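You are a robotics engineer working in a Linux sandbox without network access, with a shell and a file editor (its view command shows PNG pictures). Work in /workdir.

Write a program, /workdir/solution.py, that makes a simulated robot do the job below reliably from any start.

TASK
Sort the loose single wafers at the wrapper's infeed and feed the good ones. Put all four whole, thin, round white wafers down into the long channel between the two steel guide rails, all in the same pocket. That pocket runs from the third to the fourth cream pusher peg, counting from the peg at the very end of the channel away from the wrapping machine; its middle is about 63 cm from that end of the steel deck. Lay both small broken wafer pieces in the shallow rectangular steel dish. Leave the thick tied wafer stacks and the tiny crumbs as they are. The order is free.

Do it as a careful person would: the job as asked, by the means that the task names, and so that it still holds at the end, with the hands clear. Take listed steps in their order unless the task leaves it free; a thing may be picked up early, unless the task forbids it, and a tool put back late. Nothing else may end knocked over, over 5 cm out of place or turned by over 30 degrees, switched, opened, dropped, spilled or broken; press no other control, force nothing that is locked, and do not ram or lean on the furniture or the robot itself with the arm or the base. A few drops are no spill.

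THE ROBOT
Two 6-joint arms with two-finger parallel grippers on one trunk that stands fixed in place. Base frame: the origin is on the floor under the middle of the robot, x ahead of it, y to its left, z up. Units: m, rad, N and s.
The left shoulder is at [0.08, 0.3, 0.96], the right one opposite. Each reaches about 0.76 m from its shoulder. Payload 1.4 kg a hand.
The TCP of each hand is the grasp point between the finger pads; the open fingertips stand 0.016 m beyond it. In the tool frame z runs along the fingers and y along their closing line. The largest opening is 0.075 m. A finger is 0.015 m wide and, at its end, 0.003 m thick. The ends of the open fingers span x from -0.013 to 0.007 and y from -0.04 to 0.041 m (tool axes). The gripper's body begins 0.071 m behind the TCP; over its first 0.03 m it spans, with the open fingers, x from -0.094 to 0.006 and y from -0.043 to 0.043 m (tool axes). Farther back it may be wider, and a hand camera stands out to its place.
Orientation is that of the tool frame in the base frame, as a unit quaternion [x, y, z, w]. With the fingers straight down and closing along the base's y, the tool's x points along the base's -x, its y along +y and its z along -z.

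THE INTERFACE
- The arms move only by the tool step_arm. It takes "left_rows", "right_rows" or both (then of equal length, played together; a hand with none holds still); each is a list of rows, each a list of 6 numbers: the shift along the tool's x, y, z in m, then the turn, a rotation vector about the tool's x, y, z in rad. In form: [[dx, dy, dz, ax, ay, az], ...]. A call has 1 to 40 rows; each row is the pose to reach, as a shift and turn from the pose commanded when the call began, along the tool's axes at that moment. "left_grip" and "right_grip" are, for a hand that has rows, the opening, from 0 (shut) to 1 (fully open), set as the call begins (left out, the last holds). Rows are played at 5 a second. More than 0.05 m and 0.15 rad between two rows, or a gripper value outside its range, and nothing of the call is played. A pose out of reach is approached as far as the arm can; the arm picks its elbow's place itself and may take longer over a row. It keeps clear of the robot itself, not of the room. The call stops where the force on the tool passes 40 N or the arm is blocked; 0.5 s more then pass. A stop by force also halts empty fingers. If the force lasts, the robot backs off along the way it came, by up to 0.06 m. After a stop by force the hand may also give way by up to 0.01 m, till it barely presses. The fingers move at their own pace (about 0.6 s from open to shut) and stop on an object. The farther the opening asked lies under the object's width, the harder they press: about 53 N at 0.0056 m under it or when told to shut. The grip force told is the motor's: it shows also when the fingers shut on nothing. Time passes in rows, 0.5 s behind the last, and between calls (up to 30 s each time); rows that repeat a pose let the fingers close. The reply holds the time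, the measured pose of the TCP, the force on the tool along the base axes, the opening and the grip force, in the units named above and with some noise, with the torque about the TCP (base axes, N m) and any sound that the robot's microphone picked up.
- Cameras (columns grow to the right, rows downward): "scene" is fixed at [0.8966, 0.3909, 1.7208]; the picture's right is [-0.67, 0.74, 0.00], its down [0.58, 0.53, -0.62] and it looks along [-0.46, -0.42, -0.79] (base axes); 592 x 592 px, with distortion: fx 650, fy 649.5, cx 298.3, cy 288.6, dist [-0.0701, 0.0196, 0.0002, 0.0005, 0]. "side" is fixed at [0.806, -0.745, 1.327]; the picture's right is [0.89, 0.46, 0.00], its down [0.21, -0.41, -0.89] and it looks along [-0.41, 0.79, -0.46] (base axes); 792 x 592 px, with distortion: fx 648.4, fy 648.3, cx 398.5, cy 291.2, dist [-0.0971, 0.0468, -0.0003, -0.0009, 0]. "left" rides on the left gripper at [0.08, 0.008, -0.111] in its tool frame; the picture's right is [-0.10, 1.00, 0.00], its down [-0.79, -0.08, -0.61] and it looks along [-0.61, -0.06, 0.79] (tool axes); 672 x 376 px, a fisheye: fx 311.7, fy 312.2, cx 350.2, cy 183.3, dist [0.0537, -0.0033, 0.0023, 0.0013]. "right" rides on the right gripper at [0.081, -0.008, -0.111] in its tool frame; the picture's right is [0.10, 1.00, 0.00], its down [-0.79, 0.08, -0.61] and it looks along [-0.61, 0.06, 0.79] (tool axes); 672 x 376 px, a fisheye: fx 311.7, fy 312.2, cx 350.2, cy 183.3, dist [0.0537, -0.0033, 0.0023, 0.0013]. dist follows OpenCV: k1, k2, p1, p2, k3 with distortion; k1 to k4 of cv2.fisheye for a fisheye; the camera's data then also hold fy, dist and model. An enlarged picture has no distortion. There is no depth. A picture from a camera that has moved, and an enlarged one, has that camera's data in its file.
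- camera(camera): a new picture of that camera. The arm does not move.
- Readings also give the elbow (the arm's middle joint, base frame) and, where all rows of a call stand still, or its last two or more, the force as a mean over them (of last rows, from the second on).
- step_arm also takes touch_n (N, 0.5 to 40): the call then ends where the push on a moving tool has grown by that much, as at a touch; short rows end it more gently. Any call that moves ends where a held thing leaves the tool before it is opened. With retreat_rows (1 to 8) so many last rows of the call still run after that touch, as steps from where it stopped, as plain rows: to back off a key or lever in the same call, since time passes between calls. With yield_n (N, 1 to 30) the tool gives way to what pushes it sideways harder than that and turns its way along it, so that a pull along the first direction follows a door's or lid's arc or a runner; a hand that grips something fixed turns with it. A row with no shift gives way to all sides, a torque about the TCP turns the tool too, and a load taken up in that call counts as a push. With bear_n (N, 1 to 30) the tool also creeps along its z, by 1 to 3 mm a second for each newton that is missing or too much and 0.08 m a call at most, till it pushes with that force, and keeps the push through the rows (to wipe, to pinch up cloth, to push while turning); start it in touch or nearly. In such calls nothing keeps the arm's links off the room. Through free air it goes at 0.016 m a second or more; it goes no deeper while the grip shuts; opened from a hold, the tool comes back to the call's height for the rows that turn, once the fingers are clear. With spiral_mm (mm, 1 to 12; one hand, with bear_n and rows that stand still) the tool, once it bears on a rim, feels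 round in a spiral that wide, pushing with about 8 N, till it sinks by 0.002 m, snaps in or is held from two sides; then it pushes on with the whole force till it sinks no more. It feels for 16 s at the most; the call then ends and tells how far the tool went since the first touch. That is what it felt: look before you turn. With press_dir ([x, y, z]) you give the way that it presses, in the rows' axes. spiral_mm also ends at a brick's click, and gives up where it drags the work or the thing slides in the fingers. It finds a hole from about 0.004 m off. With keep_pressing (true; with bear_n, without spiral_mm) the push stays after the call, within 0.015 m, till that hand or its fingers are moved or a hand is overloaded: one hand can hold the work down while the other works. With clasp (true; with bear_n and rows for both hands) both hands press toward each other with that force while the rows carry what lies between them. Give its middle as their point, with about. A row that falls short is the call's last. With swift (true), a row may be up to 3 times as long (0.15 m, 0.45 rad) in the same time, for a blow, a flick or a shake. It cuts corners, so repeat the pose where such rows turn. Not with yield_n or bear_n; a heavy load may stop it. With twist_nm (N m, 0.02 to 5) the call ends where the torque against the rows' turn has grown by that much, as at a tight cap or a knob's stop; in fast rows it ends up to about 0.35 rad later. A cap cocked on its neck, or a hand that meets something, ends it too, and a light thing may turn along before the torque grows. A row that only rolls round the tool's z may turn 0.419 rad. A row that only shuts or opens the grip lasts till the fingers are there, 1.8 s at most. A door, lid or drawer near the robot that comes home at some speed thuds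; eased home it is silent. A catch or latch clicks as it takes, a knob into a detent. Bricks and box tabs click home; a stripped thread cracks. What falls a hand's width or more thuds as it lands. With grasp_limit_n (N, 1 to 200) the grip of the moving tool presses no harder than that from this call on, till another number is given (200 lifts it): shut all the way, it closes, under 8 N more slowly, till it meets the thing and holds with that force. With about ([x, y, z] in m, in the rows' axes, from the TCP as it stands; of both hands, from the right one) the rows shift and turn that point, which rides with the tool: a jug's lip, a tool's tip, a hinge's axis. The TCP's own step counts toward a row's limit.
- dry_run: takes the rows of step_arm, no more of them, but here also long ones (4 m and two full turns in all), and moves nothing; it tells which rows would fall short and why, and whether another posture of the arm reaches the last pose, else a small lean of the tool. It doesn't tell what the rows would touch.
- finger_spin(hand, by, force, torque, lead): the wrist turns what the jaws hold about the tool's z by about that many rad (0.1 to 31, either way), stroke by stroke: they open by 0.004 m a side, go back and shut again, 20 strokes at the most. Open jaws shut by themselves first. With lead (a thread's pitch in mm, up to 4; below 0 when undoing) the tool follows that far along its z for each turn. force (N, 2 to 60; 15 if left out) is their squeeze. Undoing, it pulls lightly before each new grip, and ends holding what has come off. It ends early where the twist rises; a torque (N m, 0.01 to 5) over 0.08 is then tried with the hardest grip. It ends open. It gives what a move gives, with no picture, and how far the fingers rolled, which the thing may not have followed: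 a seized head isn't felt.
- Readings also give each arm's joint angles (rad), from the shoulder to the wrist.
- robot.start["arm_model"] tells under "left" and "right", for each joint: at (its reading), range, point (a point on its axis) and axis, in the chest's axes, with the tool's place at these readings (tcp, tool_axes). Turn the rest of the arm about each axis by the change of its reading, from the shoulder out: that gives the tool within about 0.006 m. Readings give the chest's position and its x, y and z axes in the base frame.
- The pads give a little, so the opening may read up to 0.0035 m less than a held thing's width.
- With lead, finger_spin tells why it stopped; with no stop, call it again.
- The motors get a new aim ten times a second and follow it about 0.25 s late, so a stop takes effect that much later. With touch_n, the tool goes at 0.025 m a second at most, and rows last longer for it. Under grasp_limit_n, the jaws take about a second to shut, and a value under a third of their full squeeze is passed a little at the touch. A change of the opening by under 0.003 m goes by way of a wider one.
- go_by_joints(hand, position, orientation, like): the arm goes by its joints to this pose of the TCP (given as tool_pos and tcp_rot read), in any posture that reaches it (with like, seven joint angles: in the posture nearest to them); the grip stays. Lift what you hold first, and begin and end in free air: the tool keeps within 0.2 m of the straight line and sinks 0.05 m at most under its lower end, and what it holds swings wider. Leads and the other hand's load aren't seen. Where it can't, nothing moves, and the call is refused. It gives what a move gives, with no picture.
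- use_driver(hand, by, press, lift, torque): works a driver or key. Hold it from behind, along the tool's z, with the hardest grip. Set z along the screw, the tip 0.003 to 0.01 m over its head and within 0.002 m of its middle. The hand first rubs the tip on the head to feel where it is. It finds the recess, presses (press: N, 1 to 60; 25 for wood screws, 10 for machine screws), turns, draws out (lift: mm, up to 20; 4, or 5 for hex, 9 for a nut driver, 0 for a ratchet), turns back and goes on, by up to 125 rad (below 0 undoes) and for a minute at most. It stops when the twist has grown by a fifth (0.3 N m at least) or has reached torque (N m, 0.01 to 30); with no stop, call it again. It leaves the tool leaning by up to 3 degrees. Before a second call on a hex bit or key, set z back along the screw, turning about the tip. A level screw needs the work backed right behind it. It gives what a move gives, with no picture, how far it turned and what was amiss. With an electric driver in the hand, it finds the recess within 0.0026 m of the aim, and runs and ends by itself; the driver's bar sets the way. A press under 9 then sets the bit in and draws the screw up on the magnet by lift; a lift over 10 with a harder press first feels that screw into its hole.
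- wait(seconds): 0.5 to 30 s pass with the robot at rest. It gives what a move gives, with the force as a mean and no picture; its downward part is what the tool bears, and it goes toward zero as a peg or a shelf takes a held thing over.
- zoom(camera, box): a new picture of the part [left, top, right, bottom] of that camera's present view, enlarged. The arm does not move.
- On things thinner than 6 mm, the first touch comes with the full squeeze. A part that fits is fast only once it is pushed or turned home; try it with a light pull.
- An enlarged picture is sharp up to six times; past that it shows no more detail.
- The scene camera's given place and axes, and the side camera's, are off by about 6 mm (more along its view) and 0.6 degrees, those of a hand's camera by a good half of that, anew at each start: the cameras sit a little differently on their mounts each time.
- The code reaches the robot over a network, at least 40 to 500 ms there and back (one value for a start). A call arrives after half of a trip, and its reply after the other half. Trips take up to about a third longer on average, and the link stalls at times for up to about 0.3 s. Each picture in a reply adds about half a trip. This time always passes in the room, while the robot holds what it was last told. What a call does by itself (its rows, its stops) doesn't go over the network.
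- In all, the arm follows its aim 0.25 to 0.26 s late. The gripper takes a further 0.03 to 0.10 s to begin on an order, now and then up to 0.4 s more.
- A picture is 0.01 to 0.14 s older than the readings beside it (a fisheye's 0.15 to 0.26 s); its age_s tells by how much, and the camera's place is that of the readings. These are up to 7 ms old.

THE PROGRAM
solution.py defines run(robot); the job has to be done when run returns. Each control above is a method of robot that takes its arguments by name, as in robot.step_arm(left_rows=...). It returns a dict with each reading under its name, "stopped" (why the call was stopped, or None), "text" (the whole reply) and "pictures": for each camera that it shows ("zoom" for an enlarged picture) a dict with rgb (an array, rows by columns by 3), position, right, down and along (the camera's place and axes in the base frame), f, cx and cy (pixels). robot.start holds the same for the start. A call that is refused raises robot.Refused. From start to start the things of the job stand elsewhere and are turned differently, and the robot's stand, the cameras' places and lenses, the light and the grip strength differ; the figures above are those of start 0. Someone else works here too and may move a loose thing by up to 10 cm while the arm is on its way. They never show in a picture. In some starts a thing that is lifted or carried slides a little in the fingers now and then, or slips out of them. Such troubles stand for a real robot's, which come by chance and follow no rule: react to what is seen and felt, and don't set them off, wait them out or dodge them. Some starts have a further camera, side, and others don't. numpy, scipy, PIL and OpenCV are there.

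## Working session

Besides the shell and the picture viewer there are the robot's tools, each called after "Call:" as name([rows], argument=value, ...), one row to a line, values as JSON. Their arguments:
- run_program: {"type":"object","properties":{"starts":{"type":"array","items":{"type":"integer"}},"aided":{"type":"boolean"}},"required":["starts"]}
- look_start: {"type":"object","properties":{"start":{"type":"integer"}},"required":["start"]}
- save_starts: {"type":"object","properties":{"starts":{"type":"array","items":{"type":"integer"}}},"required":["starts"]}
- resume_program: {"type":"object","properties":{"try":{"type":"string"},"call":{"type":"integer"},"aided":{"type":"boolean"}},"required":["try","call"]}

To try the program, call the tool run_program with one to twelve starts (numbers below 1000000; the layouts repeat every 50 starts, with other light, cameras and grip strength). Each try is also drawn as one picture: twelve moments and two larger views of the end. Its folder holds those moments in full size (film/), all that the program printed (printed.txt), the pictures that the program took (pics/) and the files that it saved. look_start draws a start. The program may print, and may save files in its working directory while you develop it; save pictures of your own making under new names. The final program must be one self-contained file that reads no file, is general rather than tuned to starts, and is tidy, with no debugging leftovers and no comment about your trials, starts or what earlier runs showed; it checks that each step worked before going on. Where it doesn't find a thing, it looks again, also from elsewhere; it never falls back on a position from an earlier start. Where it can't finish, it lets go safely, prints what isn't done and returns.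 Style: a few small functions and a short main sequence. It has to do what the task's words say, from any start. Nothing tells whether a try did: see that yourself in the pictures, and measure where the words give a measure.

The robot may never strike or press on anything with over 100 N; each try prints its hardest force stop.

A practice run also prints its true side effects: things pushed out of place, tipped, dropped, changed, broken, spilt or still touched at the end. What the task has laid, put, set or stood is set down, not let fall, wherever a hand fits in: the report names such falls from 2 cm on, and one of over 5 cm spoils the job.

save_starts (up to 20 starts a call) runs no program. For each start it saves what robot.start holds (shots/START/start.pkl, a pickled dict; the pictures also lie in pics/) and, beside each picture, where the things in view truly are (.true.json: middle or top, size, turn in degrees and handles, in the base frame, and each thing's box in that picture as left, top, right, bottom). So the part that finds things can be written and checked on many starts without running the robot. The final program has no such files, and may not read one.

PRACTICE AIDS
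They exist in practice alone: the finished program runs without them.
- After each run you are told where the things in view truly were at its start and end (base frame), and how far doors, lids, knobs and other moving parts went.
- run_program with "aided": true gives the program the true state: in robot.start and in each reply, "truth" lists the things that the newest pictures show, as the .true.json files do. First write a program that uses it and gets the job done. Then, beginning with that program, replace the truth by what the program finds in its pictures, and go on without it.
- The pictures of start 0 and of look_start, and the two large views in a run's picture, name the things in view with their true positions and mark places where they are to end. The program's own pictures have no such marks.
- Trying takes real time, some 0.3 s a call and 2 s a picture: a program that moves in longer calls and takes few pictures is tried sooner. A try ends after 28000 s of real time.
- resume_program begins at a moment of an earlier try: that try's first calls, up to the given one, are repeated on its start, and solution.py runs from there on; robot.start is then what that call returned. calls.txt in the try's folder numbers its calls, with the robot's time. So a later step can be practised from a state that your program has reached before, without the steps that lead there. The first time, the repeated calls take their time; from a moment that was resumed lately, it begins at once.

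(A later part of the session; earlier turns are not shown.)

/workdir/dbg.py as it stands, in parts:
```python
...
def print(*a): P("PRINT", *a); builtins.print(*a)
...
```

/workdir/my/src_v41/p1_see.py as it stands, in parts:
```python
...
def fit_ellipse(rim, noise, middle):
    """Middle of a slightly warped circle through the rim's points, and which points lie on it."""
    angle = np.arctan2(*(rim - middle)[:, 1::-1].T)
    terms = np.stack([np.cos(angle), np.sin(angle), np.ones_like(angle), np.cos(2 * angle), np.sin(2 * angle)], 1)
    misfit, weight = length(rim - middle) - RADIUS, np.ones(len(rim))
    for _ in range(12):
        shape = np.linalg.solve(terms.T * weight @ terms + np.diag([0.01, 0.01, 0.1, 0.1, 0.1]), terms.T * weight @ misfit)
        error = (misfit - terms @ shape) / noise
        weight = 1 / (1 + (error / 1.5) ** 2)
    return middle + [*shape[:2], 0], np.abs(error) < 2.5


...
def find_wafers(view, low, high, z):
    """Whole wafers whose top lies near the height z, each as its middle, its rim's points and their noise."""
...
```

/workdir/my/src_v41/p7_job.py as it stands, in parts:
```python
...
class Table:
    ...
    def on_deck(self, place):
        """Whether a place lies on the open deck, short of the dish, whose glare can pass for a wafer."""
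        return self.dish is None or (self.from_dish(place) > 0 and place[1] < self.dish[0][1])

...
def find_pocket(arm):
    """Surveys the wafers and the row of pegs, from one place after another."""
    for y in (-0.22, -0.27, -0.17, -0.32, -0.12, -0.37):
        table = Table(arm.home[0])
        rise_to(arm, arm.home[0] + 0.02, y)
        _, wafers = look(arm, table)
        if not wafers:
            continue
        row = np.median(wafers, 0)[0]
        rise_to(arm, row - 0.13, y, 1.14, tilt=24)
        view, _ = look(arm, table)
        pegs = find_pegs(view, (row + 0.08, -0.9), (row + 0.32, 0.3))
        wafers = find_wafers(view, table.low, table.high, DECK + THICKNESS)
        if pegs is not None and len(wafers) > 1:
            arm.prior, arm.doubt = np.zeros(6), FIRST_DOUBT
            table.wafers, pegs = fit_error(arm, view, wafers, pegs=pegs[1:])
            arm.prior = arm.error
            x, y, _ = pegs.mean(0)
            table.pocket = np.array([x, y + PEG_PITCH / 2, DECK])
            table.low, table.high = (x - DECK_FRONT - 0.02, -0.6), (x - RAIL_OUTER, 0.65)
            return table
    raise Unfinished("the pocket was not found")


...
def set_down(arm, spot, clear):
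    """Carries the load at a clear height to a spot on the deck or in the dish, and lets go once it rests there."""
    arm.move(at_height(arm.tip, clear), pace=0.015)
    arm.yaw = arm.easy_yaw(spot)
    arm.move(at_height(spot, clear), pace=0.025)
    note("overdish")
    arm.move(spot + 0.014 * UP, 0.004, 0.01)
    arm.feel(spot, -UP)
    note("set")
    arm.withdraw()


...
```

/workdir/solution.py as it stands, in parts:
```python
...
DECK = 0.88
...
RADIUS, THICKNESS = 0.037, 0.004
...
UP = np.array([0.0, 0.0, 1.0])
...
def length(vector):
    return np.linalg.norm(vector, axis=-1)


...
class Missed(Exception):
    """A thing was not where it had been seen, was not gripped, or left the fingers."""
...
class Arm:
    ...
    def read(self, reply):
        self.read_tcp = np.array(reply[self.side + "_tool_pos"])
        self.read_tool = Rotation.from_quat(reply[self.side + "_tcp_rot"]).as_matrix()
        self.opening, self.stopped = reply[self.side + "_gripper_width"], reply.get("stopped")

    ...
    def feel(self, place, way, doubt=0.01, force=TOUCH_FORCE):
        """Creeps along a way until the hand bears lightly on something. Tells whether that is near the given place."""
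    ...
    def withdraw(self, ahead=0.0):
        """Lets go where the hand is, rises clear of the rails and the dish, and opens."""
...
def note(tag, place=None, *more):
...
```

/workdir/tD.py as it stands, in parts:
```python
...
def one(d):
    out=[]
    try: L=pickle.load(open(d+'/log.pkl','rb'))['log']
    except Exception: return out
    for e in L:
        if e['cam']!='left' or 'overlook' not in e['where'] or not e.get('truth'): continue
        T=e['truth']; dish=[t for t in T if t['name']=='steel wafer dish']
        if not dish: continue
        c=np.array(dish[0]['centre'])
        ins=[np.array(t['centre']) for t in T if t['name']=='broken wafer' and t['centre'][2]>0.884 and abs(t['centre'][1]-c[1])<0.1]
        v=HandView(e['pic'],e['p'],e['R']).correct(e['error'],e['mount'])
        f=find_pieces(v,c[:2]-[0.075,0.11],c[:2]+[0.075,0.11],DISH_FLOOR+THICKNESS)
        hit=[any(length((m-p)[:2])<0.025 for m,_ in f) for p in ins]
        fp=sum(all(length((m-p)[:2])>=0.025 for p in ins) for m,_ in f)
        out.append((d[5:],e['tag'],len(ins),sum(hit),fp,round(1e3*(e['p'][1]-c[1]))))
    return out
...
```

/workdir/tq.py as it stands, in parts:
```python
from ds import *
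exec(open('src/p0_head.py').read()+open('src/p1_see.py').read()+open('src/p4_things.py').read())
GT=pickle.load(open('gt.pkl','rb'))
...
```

```bash
cd /workdir; awk '/^2[5-9] |^3[0-9] |^4[0-9] |^5[0-9] |NOTE|PRINT/{print substr($0,1,170)} /^59 /{exit}' runs/030_start9/out.txt; grep PRINT runs/030_start9/out.txt
```

```text
25 l glide<pick by[0 0 2] [539.3 116.9 886.3] y-46 t20 r-0.3 w50.7 F[-5 2 0] b[-3.3 -1.9 -4.3] t0  
26 l glide<pick by[-2 3 1] [538.9 117.7 885.8] y-47 t20 r-0.0 w50.7 F[9 -2 3] b[-2.9 -2.7 -3.8] t0  
27 l glide<pick by[0 0 1] [539.2 117.9 885.6] y-46 t20 r-0.0 w50.7 F[2 0 0] b[-3.2 -2.9 -3.6] t0  
28 l glide<pick by[0 0 2] [539.0 117.7 885.8] y-46 t20 r-0.0 w50.7 F[1 0 -1] b[-3.0 -2.7 -3.8] t0  
29 l glide<pick by[0 0 1] [538.8 118.0 885.6] y-47 t20 r0.1 w50.7 F[3 -2 0] b[-2.8 -3.0 -3.6] t0  
30 l glide<pick by[0 0 2] [536.9 118.9 887.3] y-47 t20 r-0.2 w50.7 F[-2 0 -1] b[-0.9 -3.9 -5.3] t0  
31 l glide<pick by[0 3 0] [536.5 120.7 885.4] y-47 t21 r0.1 w50.7 F[0 0 0] b[-0.5 -5.7 -3.4] t0  
32 l feel<glide by[0 0 0] [535.9 120.8 884.4] y-47 t21 r0.4 w50.6 F[-1 0 3] b[0.1 -5.8 -2.4] t0  
NOTE pinch b[0.1 -5.8 -2.4] t0 tip [535.9 120.8 884.4] w50.6
34 l grip<hold by[0 0 0] [537.6 122.0 884.6] y-47 t21 r0.7 w30.8 F[-1 1 2] b[-0.6 -6.0 -2.6] t0  
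35 l move<pick by[0 0 20] [537.0 122.7 898.6] y-46 t20 r-0.2 w30.8 F[-1 -1 0] b[-2.0 -5.7 -3.6] t2  
NOTE lift b[-2.0 -5.7 -3.6] t2 tip [537.0 122.7 898.6] w30.8
36 l move<set_down by[0 0 26] [536.6 122.8 919.6] y-47 t21 r-0.3 w30.8 F[6 -2 1] b[-2.6 -5.8 -3.6] t1  
37 l move<set_down by[21 207 5] [558.1 329.4 930.5] y1 t22 r-0.6 w30.8 F[-4 0 -1] b[4.9 0.6 -1.5] t3  ['DISH[5.0 66.0 0.0]']
38 l move<set_down by[0 0 -33] [557.6 330.3 901.2] y2 t21 r-0.0 w30.8 F[0 0 2] b[5.4 1.7 -1.2] t3  
39 l move<set_down by[0 -1 -4] [558.2 329.8 896.5] y2 t21 r-0.0 w30.8 F[0 1 1] b[5.8 2.2 -1.5] t3  
40 l feel<set_down by[0 0 0] [558.2 330.0 887.9] y2 t21 r-0.0 w30.8 F[4 1 5] b[5.8 2.0 -0.9] t3  
NOTE set b[5.8 2.0 -0.9] t3 tip [558.2 330.0 887.9] w30.8
41 l grip<withdraw by[0 0 0] [559.2 328.8 888.3] y2 t21 r-0.4 w45.1 F[2 0 4] b[4.8 4.2 -2.3] t0  
42 l move<withdraw by[0 0 67] [557.6 329.3 941.5] y2 t21 r-0.0 w45.1 F[1 2 -1] b[6.4 3.7 -55.5] t0  
43 l move<withdraw by[1 -1 14] [559.8 329.9 954.6] y2 t22 r0.4 w45.1 F[4 2 0]   
44 l grip<withdraw by[0 0 0] [559.7 329.9 952.4] y2 t22 r0.4 w74.7 F[2 0 0]   
45 l move<rise_to by[-137 -93 108] [420.5 235.6 1055.2] y-0 t19 r-0.0 w74.7 F[-2 1 -5]   
47 l move<hover by[93 -181 -120] [520.0 55.2 944.7] y-13 t26 r0.1 w74.7 F[-1 1 1]   
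48 l move<hover by[-3 -1 -16] [518.5 54.7 927.3] y-13 t25 r0.3 w74.7 F[2 0 1] b[26.5 -5.7 -45.3] t0  
50 l move<rehearse by[-124 -72 70] [397.3 -22.0 987.5] y-7 t31 r0.4 w74.7 F[-1 2 -2]   
51 l move<rehearse by[0 1 12] [398.6 -20.5 1002.9] y-6 t33 r-0.1 w74.7 F[2 -2 0]   
53 l move<pick by[161 71 -73] [556.0 47.6 940.1] y10 t37 r-0.9 w74.7 F[4 -3 3] b[-11.0 1.4 -58.1] t0  
54 l move<pick by[2 1 -11] [559.0 47.5 931.1] y10 t37 r-0.2 w74.7 F[-10 6 -3] b[-14.0 1.5 -49.1] t0  
55 l grip<pick by[0 0 0] [559.0 47.8 931.1] y10 t37 r-0.3 w52.9 F[0 -1 1] b[-14.0 1.2 -49.1] t0  
56 l move<pick by[0 1 -35] [558.1 48.8 897.3] y10 t33 r0.8 w52.9 F[0 0 1] b[-13.1 0.2 -15.3] t0  
57 l feel<pick by[0 0 0] [558.7 48.8 879.7] y10 t33 r0.5 w52.9 F[4 -4 4] b[-13.7 0.2 2.3] t0  
58 l feel<pick by[0 0 0] [558.6 48.8 879.6] y10 t33 r0.5 w52.9 F[4 -2 5] b[-13.6 0.2 2.4] t0  
NOTE pinch b[-8.4 3.1 1.8] t0 tip [553.4 45.9 880.2] w53.0
NOTE lift b[-11.0 4.3 2.1] t1 tip [551.0 46.7 891.9] w31.8
NOTE set b[-9.0 11.4 6.9] t1 b[-5.0 6.4 1.9] t0 tip [570.0 326.6 884.1] w31.8
NOTE pinch s[0.8 0.1 -0.3] t0 tip [554.2 -114.1 882.3] w75.1
NOTE lift s[2.5 -0.1 -0.5] t0 tip [555.5 -113.9 902.5] w72.0
NOTE held s[4.1 -4.8 -6.8] t30 tip [578.9 -112.2 955.8] w72.0
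NOTE over s[-7.0 -39.0 67.0] t33 tip [741.0 -111.1 955.5] w72.0
NOTE down s[0.0 -38.0 27.0] t32 tip [748.1 -109.5 913.7] w72.0
NOTE away s[0.0 -38.0 2.0] t0 tip [579.2 -109.0 959.0] w75.0
NOTE pinch s[-1.4 1.9 -1.2] t0 tip [558.4 -21.9 883.2] w75.0
NOTE lift s[-2.5 3.0 -1.8] t1 tip [559.5 -22.0 901.8] w72.4
NOTE held s[2.0 -4.8 -7.7] t29 tip [579.0 -110.2 955.7] w72.4
NOTE over s[-9.0 -40.0 60.0] t32 s[0.0 -38.0 2.0] t0 tip [741.9 -111.7 950.5] w72.4
NOTE down s[-3.0 -39.0 25.0] t31 s[1.0 -38.0 2.0] t1 tip [746.7 -108.6 913.5] w72.4
NOTE away s[-1.0 -39.0 7.0] t0 s[1.0 -38.0 2.0] t0 tip [580.5 -109.8 962.5] w75.1
NOTE pinch s[2.5 -0.8 -0.6] t0 tip [552.5 -203.2 882.6] w75.1
NOTE lift s[3.3 0.4 -0.5] t1 tip [552.7 -203.4 898.5] w72.3
NOTE held s[3.2 -5.0 -6.0] t30 tip [577.8 -111.0 955.0] w72.3
NOTE over s[-1.0 -39.0 7.0] t0 s[1.0 -38.0 2.0] t0 s[-8.0 -40.0 65.0] t33 tip [741.1 -111.9 953.2] w72.3
NOTE down s[1.0 -39.0 10.0] t7 s[1.0 -37.0 3.0] t2 s[-4.0 -39.0 28.0] t29 tip [745.1 -109.7 914.6] w72.3
NOTE away s[1.0 -39.0 7.0] t0 s[1.0 -37.0 2.0] t0 s[-3.0 -38.0 11.0] t0 tip [579.6 -110.3 957.0] w74.7
NOTE pinch s[3.4 -0.2 -1.6] t0 tip [539.6 -319.8 883.6] w74.7
NOTE lift s[3.1 -0.5 -1.9] t1 tip [538.9 -319.5 901.9] w72.5
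NOTE held s[2.0 -4.5 -7.7] t27 tip [579.0 -111.5 945.7] w72.5
NOTE over s[1.0 -39.0 7.0] t0 s[1.0 -37.0 2.0] t0 s[-3.0 -38.0 11.0] t0 s[-10.0 -39.0 65.0] t32 tip [740.0 -111.5 954.2] w72.5
NOTE down s[3.0 -38.0 8.0] t2 s[2.0 -37.0 2.0] t0 s[-5.0 -38.0 22.0] t22 s[-6.0 -40.0 27.0] t22 tip [743.6 -110.1 914.7] w72.5
NOTE away s[3.0 -38.0 7.0] t0 s[2.0 -37.0 2.0] t0 s[-4.0 -38.0 11.0] t0 s[-3.0 -40.0 16.0] t0 tip [579.4 -109.7 958.8] w75.0
PRINT left over 0 0
PRINT left over 0 0
```

```bash
cd /workdir; sed -i "s/'overlook' not in e\['where'\]/'look' not in e['where'] or e['p'][2]<1.04 or e['p'][1]<0.1/" tD.py; sed -i 's/Pool(8)/Pool(2)/' tD.py; time python3 tD.py 041 038 037 036 035
```

```text
126 [101  69   5]
[('041_start104', '109', 2, 1, 0, -65), ('041_start112', '79', 2, 0, 0, -50), ('041_start126', '60', 1, 0, 0, -42), ('041_start126', '106', 2, 0, 0, -45), ('041_start150', '78', 2, 0, 0, -46), ('041_start51', '49', 1, 0, 0, -52), ('041_start51', '76', 2, 0, 0, -48), ('041_start53', '117', 2, 0, 0, -42), ('038_start20', '63', 1, 0, 0, -26), ('038_start20', '102', 2, 0, 0, -30), ('038_start21', '64', 1, 0, 1, -46), ('038_start23', '84', 2, 0, 0, -278), ('038_start27', '72', 2, 1, 0, -46), ('038_start54', '121', 2, 1, 0, -62), ('038_start76', '68', 1, 0, 1, -42), ('038_start76', '107', 2, 0, 1, -44), ('036_start12', '170', 2, 1, 0, -49), ('036_start24', '95', 2, 1, 0, -76), ('035_start111', '95', 2, 1, 0, -49), ('035_start23', '152', 2, 1, 0, -281), ('035_start26', '58', 1, 0, 1, -46), ('035_start26', '110', 2, 0, 1, -45), ('035_start28', '100', 2, 1, 0, -269)]
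real	0m6.273s
user	0m5.953s
sys	0m2.631s
```

```bash
cd /workdir; grep -h "NOTE set" runs/03[2-9]*/out.txt runs/041*/out.txt | python3 -c "
import sys,re,numpy as np
z=np.array([float(re.search(r'tip \[\S+ \S+ (\S+)\]',l).group(1)) for l in sys.stdin]); print(len(z), np.sort(z)[:6], np.sort(z)[-8:], np.median(z))"
```

```text
83 [880.  880.2 880.2 880.8 881.2 881.3] [886.9 886.9 887.3 887.3 887.6 889.6 889.6 889.9] 884.7
```

```bash
cd /workdir; grep -H "left the fingers\|leaves the tool\|slip" runs/*/out.txt | cut -c1-200 | head -20; ls -d runs/0[234]*_start* | wc -l; cat runs/041_start53/printed.txt; tail -3 runs/041_start53/calls.txt
```

```text
runs/020_start24/out.txt:PRINT Trying a wafer again: it left the fingers.
runs/023_start6/out.txt:PRINT Trying a piece again: it left the fingers.
runs/024_start6/out.txt:PRINT FAIL 6 it left the fingers
runs/029_start1/out.txt:PRINT Trying a wafer again: it left the fingers.
runs/029_start1/out.txt:PRINT Trying a wafer again: it left the fingers.
runs/029_start8/out.txt:PRINT Trying a piece again: it left the fingers.
runs/029_start9/out.txt:PRINT Trying a wafer again: it left the fingers.
runs/033_start12/out.txt:PRINT A wafer was missed: it left the fingers.
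runs/036_start12/out.txt:PRINT A wafer was missed: it left the fingers.
92
A wafer was missed: it is no longer there.
Done: the whole wafers lie in the pocket and the broken pieces in the dish.
310 566.9 s step_arm
311 568.4 s step_arm
312 568.8 s zoom
```

```bash
cd /workdir; for f in 036_start12 029_start8 029_start9 020_start24; do echo == $f; grep -B7 -A1 "left the fingers" runs/$f/out.txt | cut -c1-210 | head -12; done
```

```text
== 036_start12
NOTE over s[0.0 -34.0 2.0] t0 s[7.0 -40.0 128.0] t52 tip [759.0 -115.4 953.3] w72.1
283 r move<lay_wafer by[-3 -2 -13] [756.4 -117.5 953.8] y24 t74 r-0.2 w72.1 F[1 1 -1] s[-15.4 -0.5 4.2] t48  
284 r move<lay_wafer by[0 0 -13] [758.1 -117.6 953.6] y24 t74 r-0.2 w72.1 F[-6 -1 2] s[-16.1 -0.4 4.4] t47  
285 r move<lay_wafer by[-2 0 -13] [756.0 -117.3 943.3] y24 t73 r-0.1 w72.1 F[-3 -1 2] s[-15.0 -0.7 3.7] t46  
286 r move<lay_wafer by[-16 0 -14] [749.7 -119.4 933.7] y23 t70 r-0.5 w72.1 F[2 0 -1] s[0.3 12.4 -51.7] t0 s[-11.7 -3.6 4.3] t45  
287 r move<lay_wafer by[-10 2 -5] [745.2 -120.5 934.2] y23 t69 r-0.8 w72.1 F[17 3 1] s[4.8 13.5 -52.2] t0 s[-10.2 -3.5 3.8] t51  
288 r move<lay_wafer by[-6 3 -5] [741.4 -121.9 929.9] y23 t68 r-0.4 w65.0 F[4 1 0] s[8.6 14.9 -47.9] t0 s[4.6 27.9 -42.9] t0 STOP stopped in row 4 (right hand): the held thing left the tool; the commanded pose 
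PRINT A wafer was missed: it left the fingers.
289 r grip<withdraw by[0 0 0] [739.8 -122.6 926.3] y24 t67 r-0.3 w74.8 F[2 0 0] s[10.2 15.6 -44.3] t0 s[6.2 28.6 -39.3] t0  
== 029_start8
17 l feel<pick by[0 0 0] [468.4 154.9 881.2] y-10 t18 r0.1 w51.5 F[2 0 5] b[-8.4 3.1 0.8] t0  
18 l feel<pick by[0 0 0] [468.3 154.9 881.2] y-10 t18 r-0.1 w51.5 F[2 0 5] b[-8.3 3.1 0.8] t0  
AIM [-1.1 1.8 0.0]
NOTE pinch b[-8.3 3.1 0.8] t0 tip [468.3 154.9 881.2] w51.5
WIDTH 31.3
20 l grip<hold by[0 0 0] [470.3 154.5 881.3] y-10 t19 r-0.1 w30.1 F[0 -1 4] b[-11.3 2.5 0.7] t0  
21 l move<pick by[0 0 20] [467.6 154.7 889.7] y-10 t17 r-0.1 w23.2 F[3 0 1] b[-27.6 10.3 -7.7] t0 STOP stopped in row 4 (left hand): the held thing left the tool; the commanded pose is now the measured one 
PRINT Trying a piece again: it left the fingers.
22 l grip<withdraw by[0 0 0] [467.0 154.9 888.1] y-10 t17 r-0.1 w37.2 F[2 -2 1] b[-27.0 10.1 -6.1] t0  
== 029_start9
356 r move<lay_wafer by[0 3 -1] [579.2 -108.0 906.6] y0 t28 r0.6 w72.1 F[-4 -2 0] s[2.8 -6.0 -4.6] t1  
357 r move<lay_wafer by[-9 2 45] [578.9 -105.9 944.2] y-0 t56 r-0.6 w72.1 F[5 2 0] s[4.1 -5.1 -8.2] t27  
358 r move<lay_wafer by[-1 -1 11] [577.6 -106.9 955.8] y-0 t58 r-0.0 w72.1 F[4 2 0] s[4.4 -5.1 -7.8] t29  
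NOTE held s[4.4 -5.1 -7.8] t29 tip [577.6 -106.9 955.8] w72.1
359 r move<lay_wafer by[163 0 -1] [740.7 -103.6 970.1] y0 t64 r0.5 w72.1 F[-11 -3 -2] s[3.3 -0.4 -13.1] t33  
360 r move<lay_wafer by[1 -3 -15] [741.9 -103.4 969.2] y-0 t64 r0.4 w66.5 F[5 2 2]  STOP stopped in row 1 (right hand): the held thing left the tool; the commanded pose is now the measured one 
361 r move<lay_wafer by[0 -3 -14] [740.9 -104.9 964.2] y0 t63 r0.2 w65.5 F[-9 -3 -1]   
PRINT Trying a wafer again: it left the fingers.
362 r grip<withdraw by[0 0 0] [740.8 -104.7 966.4] y-0 t63 r0.2 w74.9 F[1 0 0]   
== 020_start24
307 r glide<pick by[4 2 1] [445.2 -56.9 883.6] y16 t25 r0.1 w74.7 F[-4 -3 -1] s[25.8 -17.1 -1.6] t0  
308 r glide<pick by[4 1 0] [448.5 -55.1 883.3] y16 t25 r-0.1 w74.7 F[-8 -4 -2] s[22.5 -18.9 -1.3] t0  
309 r glide<pick by[4 1 0] [452.0 -54.8 882.7] y16 t25 r-0.2 w74.7 F[-4 -3 0] s[19.0 -19.2 -0.7] t0  
310 r glide<pick by[1 1 -2] [453.1 -53.7 881.9] y16 t25 r-0.3 w74.7 F[-4 -3 -1] s[17.9 -20.3 0.1] t0  
NOTE pinch s[17.9 -20.3 0.1] t0 tip [453.1 -53.7 881.9] w74.7
312 r grip<hold by[0 0 0] [453.1 -53.1 882.2] y16 t25 r0.1 w71.6 F[-2 -1 1] s[18.9 -19.9 -0.2] t0  
313 r move<pick by[0 0 20] [452.5 -52.5 895.9] y16 t24 r-0.1 w52.2 F[-1 -2 0] s[20.5 -17.5 -13.9] t0 STOP stopped in row 5 (right hand): the held thing left the tool; the commanded pose is now the measured one 
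PRINT Trying a wafer again: it left the fingers.
314 r grip<withdraw by[0 0 0] [453.0 -53.2 896.1] y16 t24 r-0.1 w66.4 F[0 1 1] s[20.0 -16.8 -14.1] t0  
```

```bash
cd /workdir; python3 - <<'E'
p='src/p7_job.py'; s=open(p).read()
s=s.replace('''    arm.feel(spot, -UP)
    note("set")
    arm.withdraw()
''','''    rests = arm.feel(spot, -UP, 0.013)
    note("set")
    arm.withdraw()
    if not rests:
        raise Missed("it came to rest on something else")
''')
open(p,'w').write(s)
E
cat > release.sh <<'E'
#!/bin/bash
cd /workdir; cat src/p*.py | grep -v '^ *note(' > solution.py; python3 -c "import ast;ast.parse(open('solution.py').read())"; wc -l solution.py; grep -n "note" solution.py
E
chmod +x release.sh; ./release.sh; awk 'length>120{print FILENAME": "FNR": "length}' solution.py; python3 -m pyflakes solution.py 2>&1 | head; grep -c "^def \|^    def " solution.py
```

```text
909 solution.py
538:    """Takes a picture, corrects the arm by the wafers in it and notes where they lie. Returns it and them."""
solution.py: 137: 123
solution.py: 252: 122
solution.py: 472: 122
solution.py: 542: 123
python3.13: No module named pyflakes
80
```

```bash
cd /workdir; sed -n '137p;252p;472p;542p' solution.py; python3 - <<'E'
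import ast,collections,re
s=open('/workdir/solution.py').read(); t=ast.parse(s)
names=[n.name for n in ast.walk(t) if isinstance(n,(ast.FunctionDef,ast.ClassDef))]+[x.id for n in t.body if isinstance(n,ast.Assign) for tg in n.targets for x in ast.walk(tg) if isinstance(x,ast.Name)]
print([n for n in names if len(re.findall(r'\b'+n+r'\b',s))<2])
print(sorted([(n.end_lineno-n.lineno+1,n.name) for n in ast.walk(t) if isinstance(n,ast.FunctionDef)])[-10:])
E
```

```text
        shape = np.linalg.solve(terms.T * weight @ terms + np.diag([0.01, 0.01, 0.1, 0.1, 0.1]), terms.T * weight @ misfit)
    return [piece[1:] for i, piece in enumerate(found) if all(length(piece[1] - other[1]) > 0.018 for other in found[:i])]
        """Closes to somewhat under a width, so that a miss pushes nothing far, and checks that the fingers stop short."""
        wafers = [wafer for wafer in find_wafers(view, table.low, table.high, DECK + THICKNESS) if table.on_deck(wafer[0])]
['run']
[(19, 'find_dish'), (20, 'run'), (22, 'feel_rail'), (22, 'find_pegs'), (22, 'find_pocket'), (22, 'find_wafers'), (24, 'pick'), (24, 'plan_grip'), (25, 'fit_error'), (35, 'feed_wafers')]
```

```bash
cd /workdir; python3 - <<'E'
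def sub(p,a,b):
    s=open(p).read(); assert a in s,(p,a); open(p,'w').write(s.replace(a,b))
sub('src/p1_see.py','''    misfit, weight = length(rim - middle) - RADIUS, np.ones(len(rim))
''','''    misfit, weight, damping = length(rim - middle) - RADIUS, np.ones(len(rim)), np.diag([0.01, 0.01, 0.1, 0.1, 0.1])
''')
sub('src/p1_see.py','''terms + np.diag([0.01, 0.01, 0.1, 0.1, 0.1]), terms.T''','''terms + damping, terms.T''')
sub('src/p4_things.py','''    return [piece[1:] for i, piece in enumerate(found) if all(length(piece[1] - other[1]) > 0.018 for other in found[:i])]
''','''    return [(middle, outline) for index, (_, middle, outline) in enumerate(found)
            if all(length(middle - better[1]) > 0.018 for better in found[:index])]
''')
sub('src/p6_arm.py','''Closes to somewhat under a width, so that a miss pushes nothing far, and checks that the fingers stop short.''','''Closes to a little under a width, so that a miss pushes nothing far, and checks that the jaws stop short.''')
sub('src/p7_job.py','''        wafers = [wafer for wafer in find_wafers(view, table.low, table.high, DECK + THICKNESS) if table.on_deck(wafer[0])]
''','''        wafers = find_wafers(view, table.low, table.high, DECK + THICKNESS)
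        wafers = [wafer for wafer in wafers if table.on_deck(wafer[0])]
''')
E
./release.sh; awk 'length>120{print FILENAME": "FNR": "length}' solution.py; cp -r src my/src_v42; cp solution.py my/solution_v42.py; tail -50 solution.py
```

```text
911 solution.py
539:    """Takes a picture, corrects the arm by the wafers in it and notes where they lie. Returns it and them."""
        place = min(table.wafers, key=lambda place: abs(place[1] - tip[1]))
        if arm.least_tilt(place, arm.easy_yaw(place), 0) > np.radians(40) and length(place - between) > 0.04:
            hand_over(helper, arm, table, place, between)
            continue
        try:
            pick_wafer(arm, table, place, max(tilt - slant, np.radians(22)))
            arm.error = leaning
            lay_wafer(arm, pocket, tip, yaw, tilt)
        except Missed as miss:
            print(f"A wafer was missed: {miss}.")
            arm.withdraw()
            if arm.tip[0] < pocket[0] - RAIL_INNER:
                continue
            arm.move(arm.tip - [0.17, 0, 0])
        laid += 1
        if not lies_flat(arm.robot, stack + laid * THICKNESS * UP):
            nudge(arm, pocket, tip[1])
    park(arm)
    return max(WAFERS - laid, len(table.wafers), not lies_flat(arm.robot, stack + laid * THICKNESS * UP))


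def let_go(arm):
    """Sets down whatever the hand holds, and takes the hand clear."""
    if arm.load:
        arm.load = 0.0
        arm.feel(at_height(arm.tip, DECK), -UP)
    arm.withdraw()
    park(arm)


def run(robot):
    right, left = arms = Arm(robot, "right"), Arm(robot, "left")
    pieces, wafers = PIECES, WAFERS
    try:
        park(right)
        park(left)
        table = find_pocket(right)
        park(right)
        pieces = clear_pieces(left, table)
        wafers = feed_wafers(arms, table)
    except (Unfinished, robot.Refused) as trouble:
        print(f"Stopping: {trouble}.")
        for arm in arms:
            let_go(arm)
    if pieces:
        print(f"Not done: {pieces:d} of the broken pieces may not be in the dish.")
    if wafers:
        print(f"Not done: {wafers:d} of the whole wafers may not lie in the pocket.")
    if not pieces and not wafers:
        print("Done: the whole wafers lie in the pocket and the broken pieces in the dish.")
```

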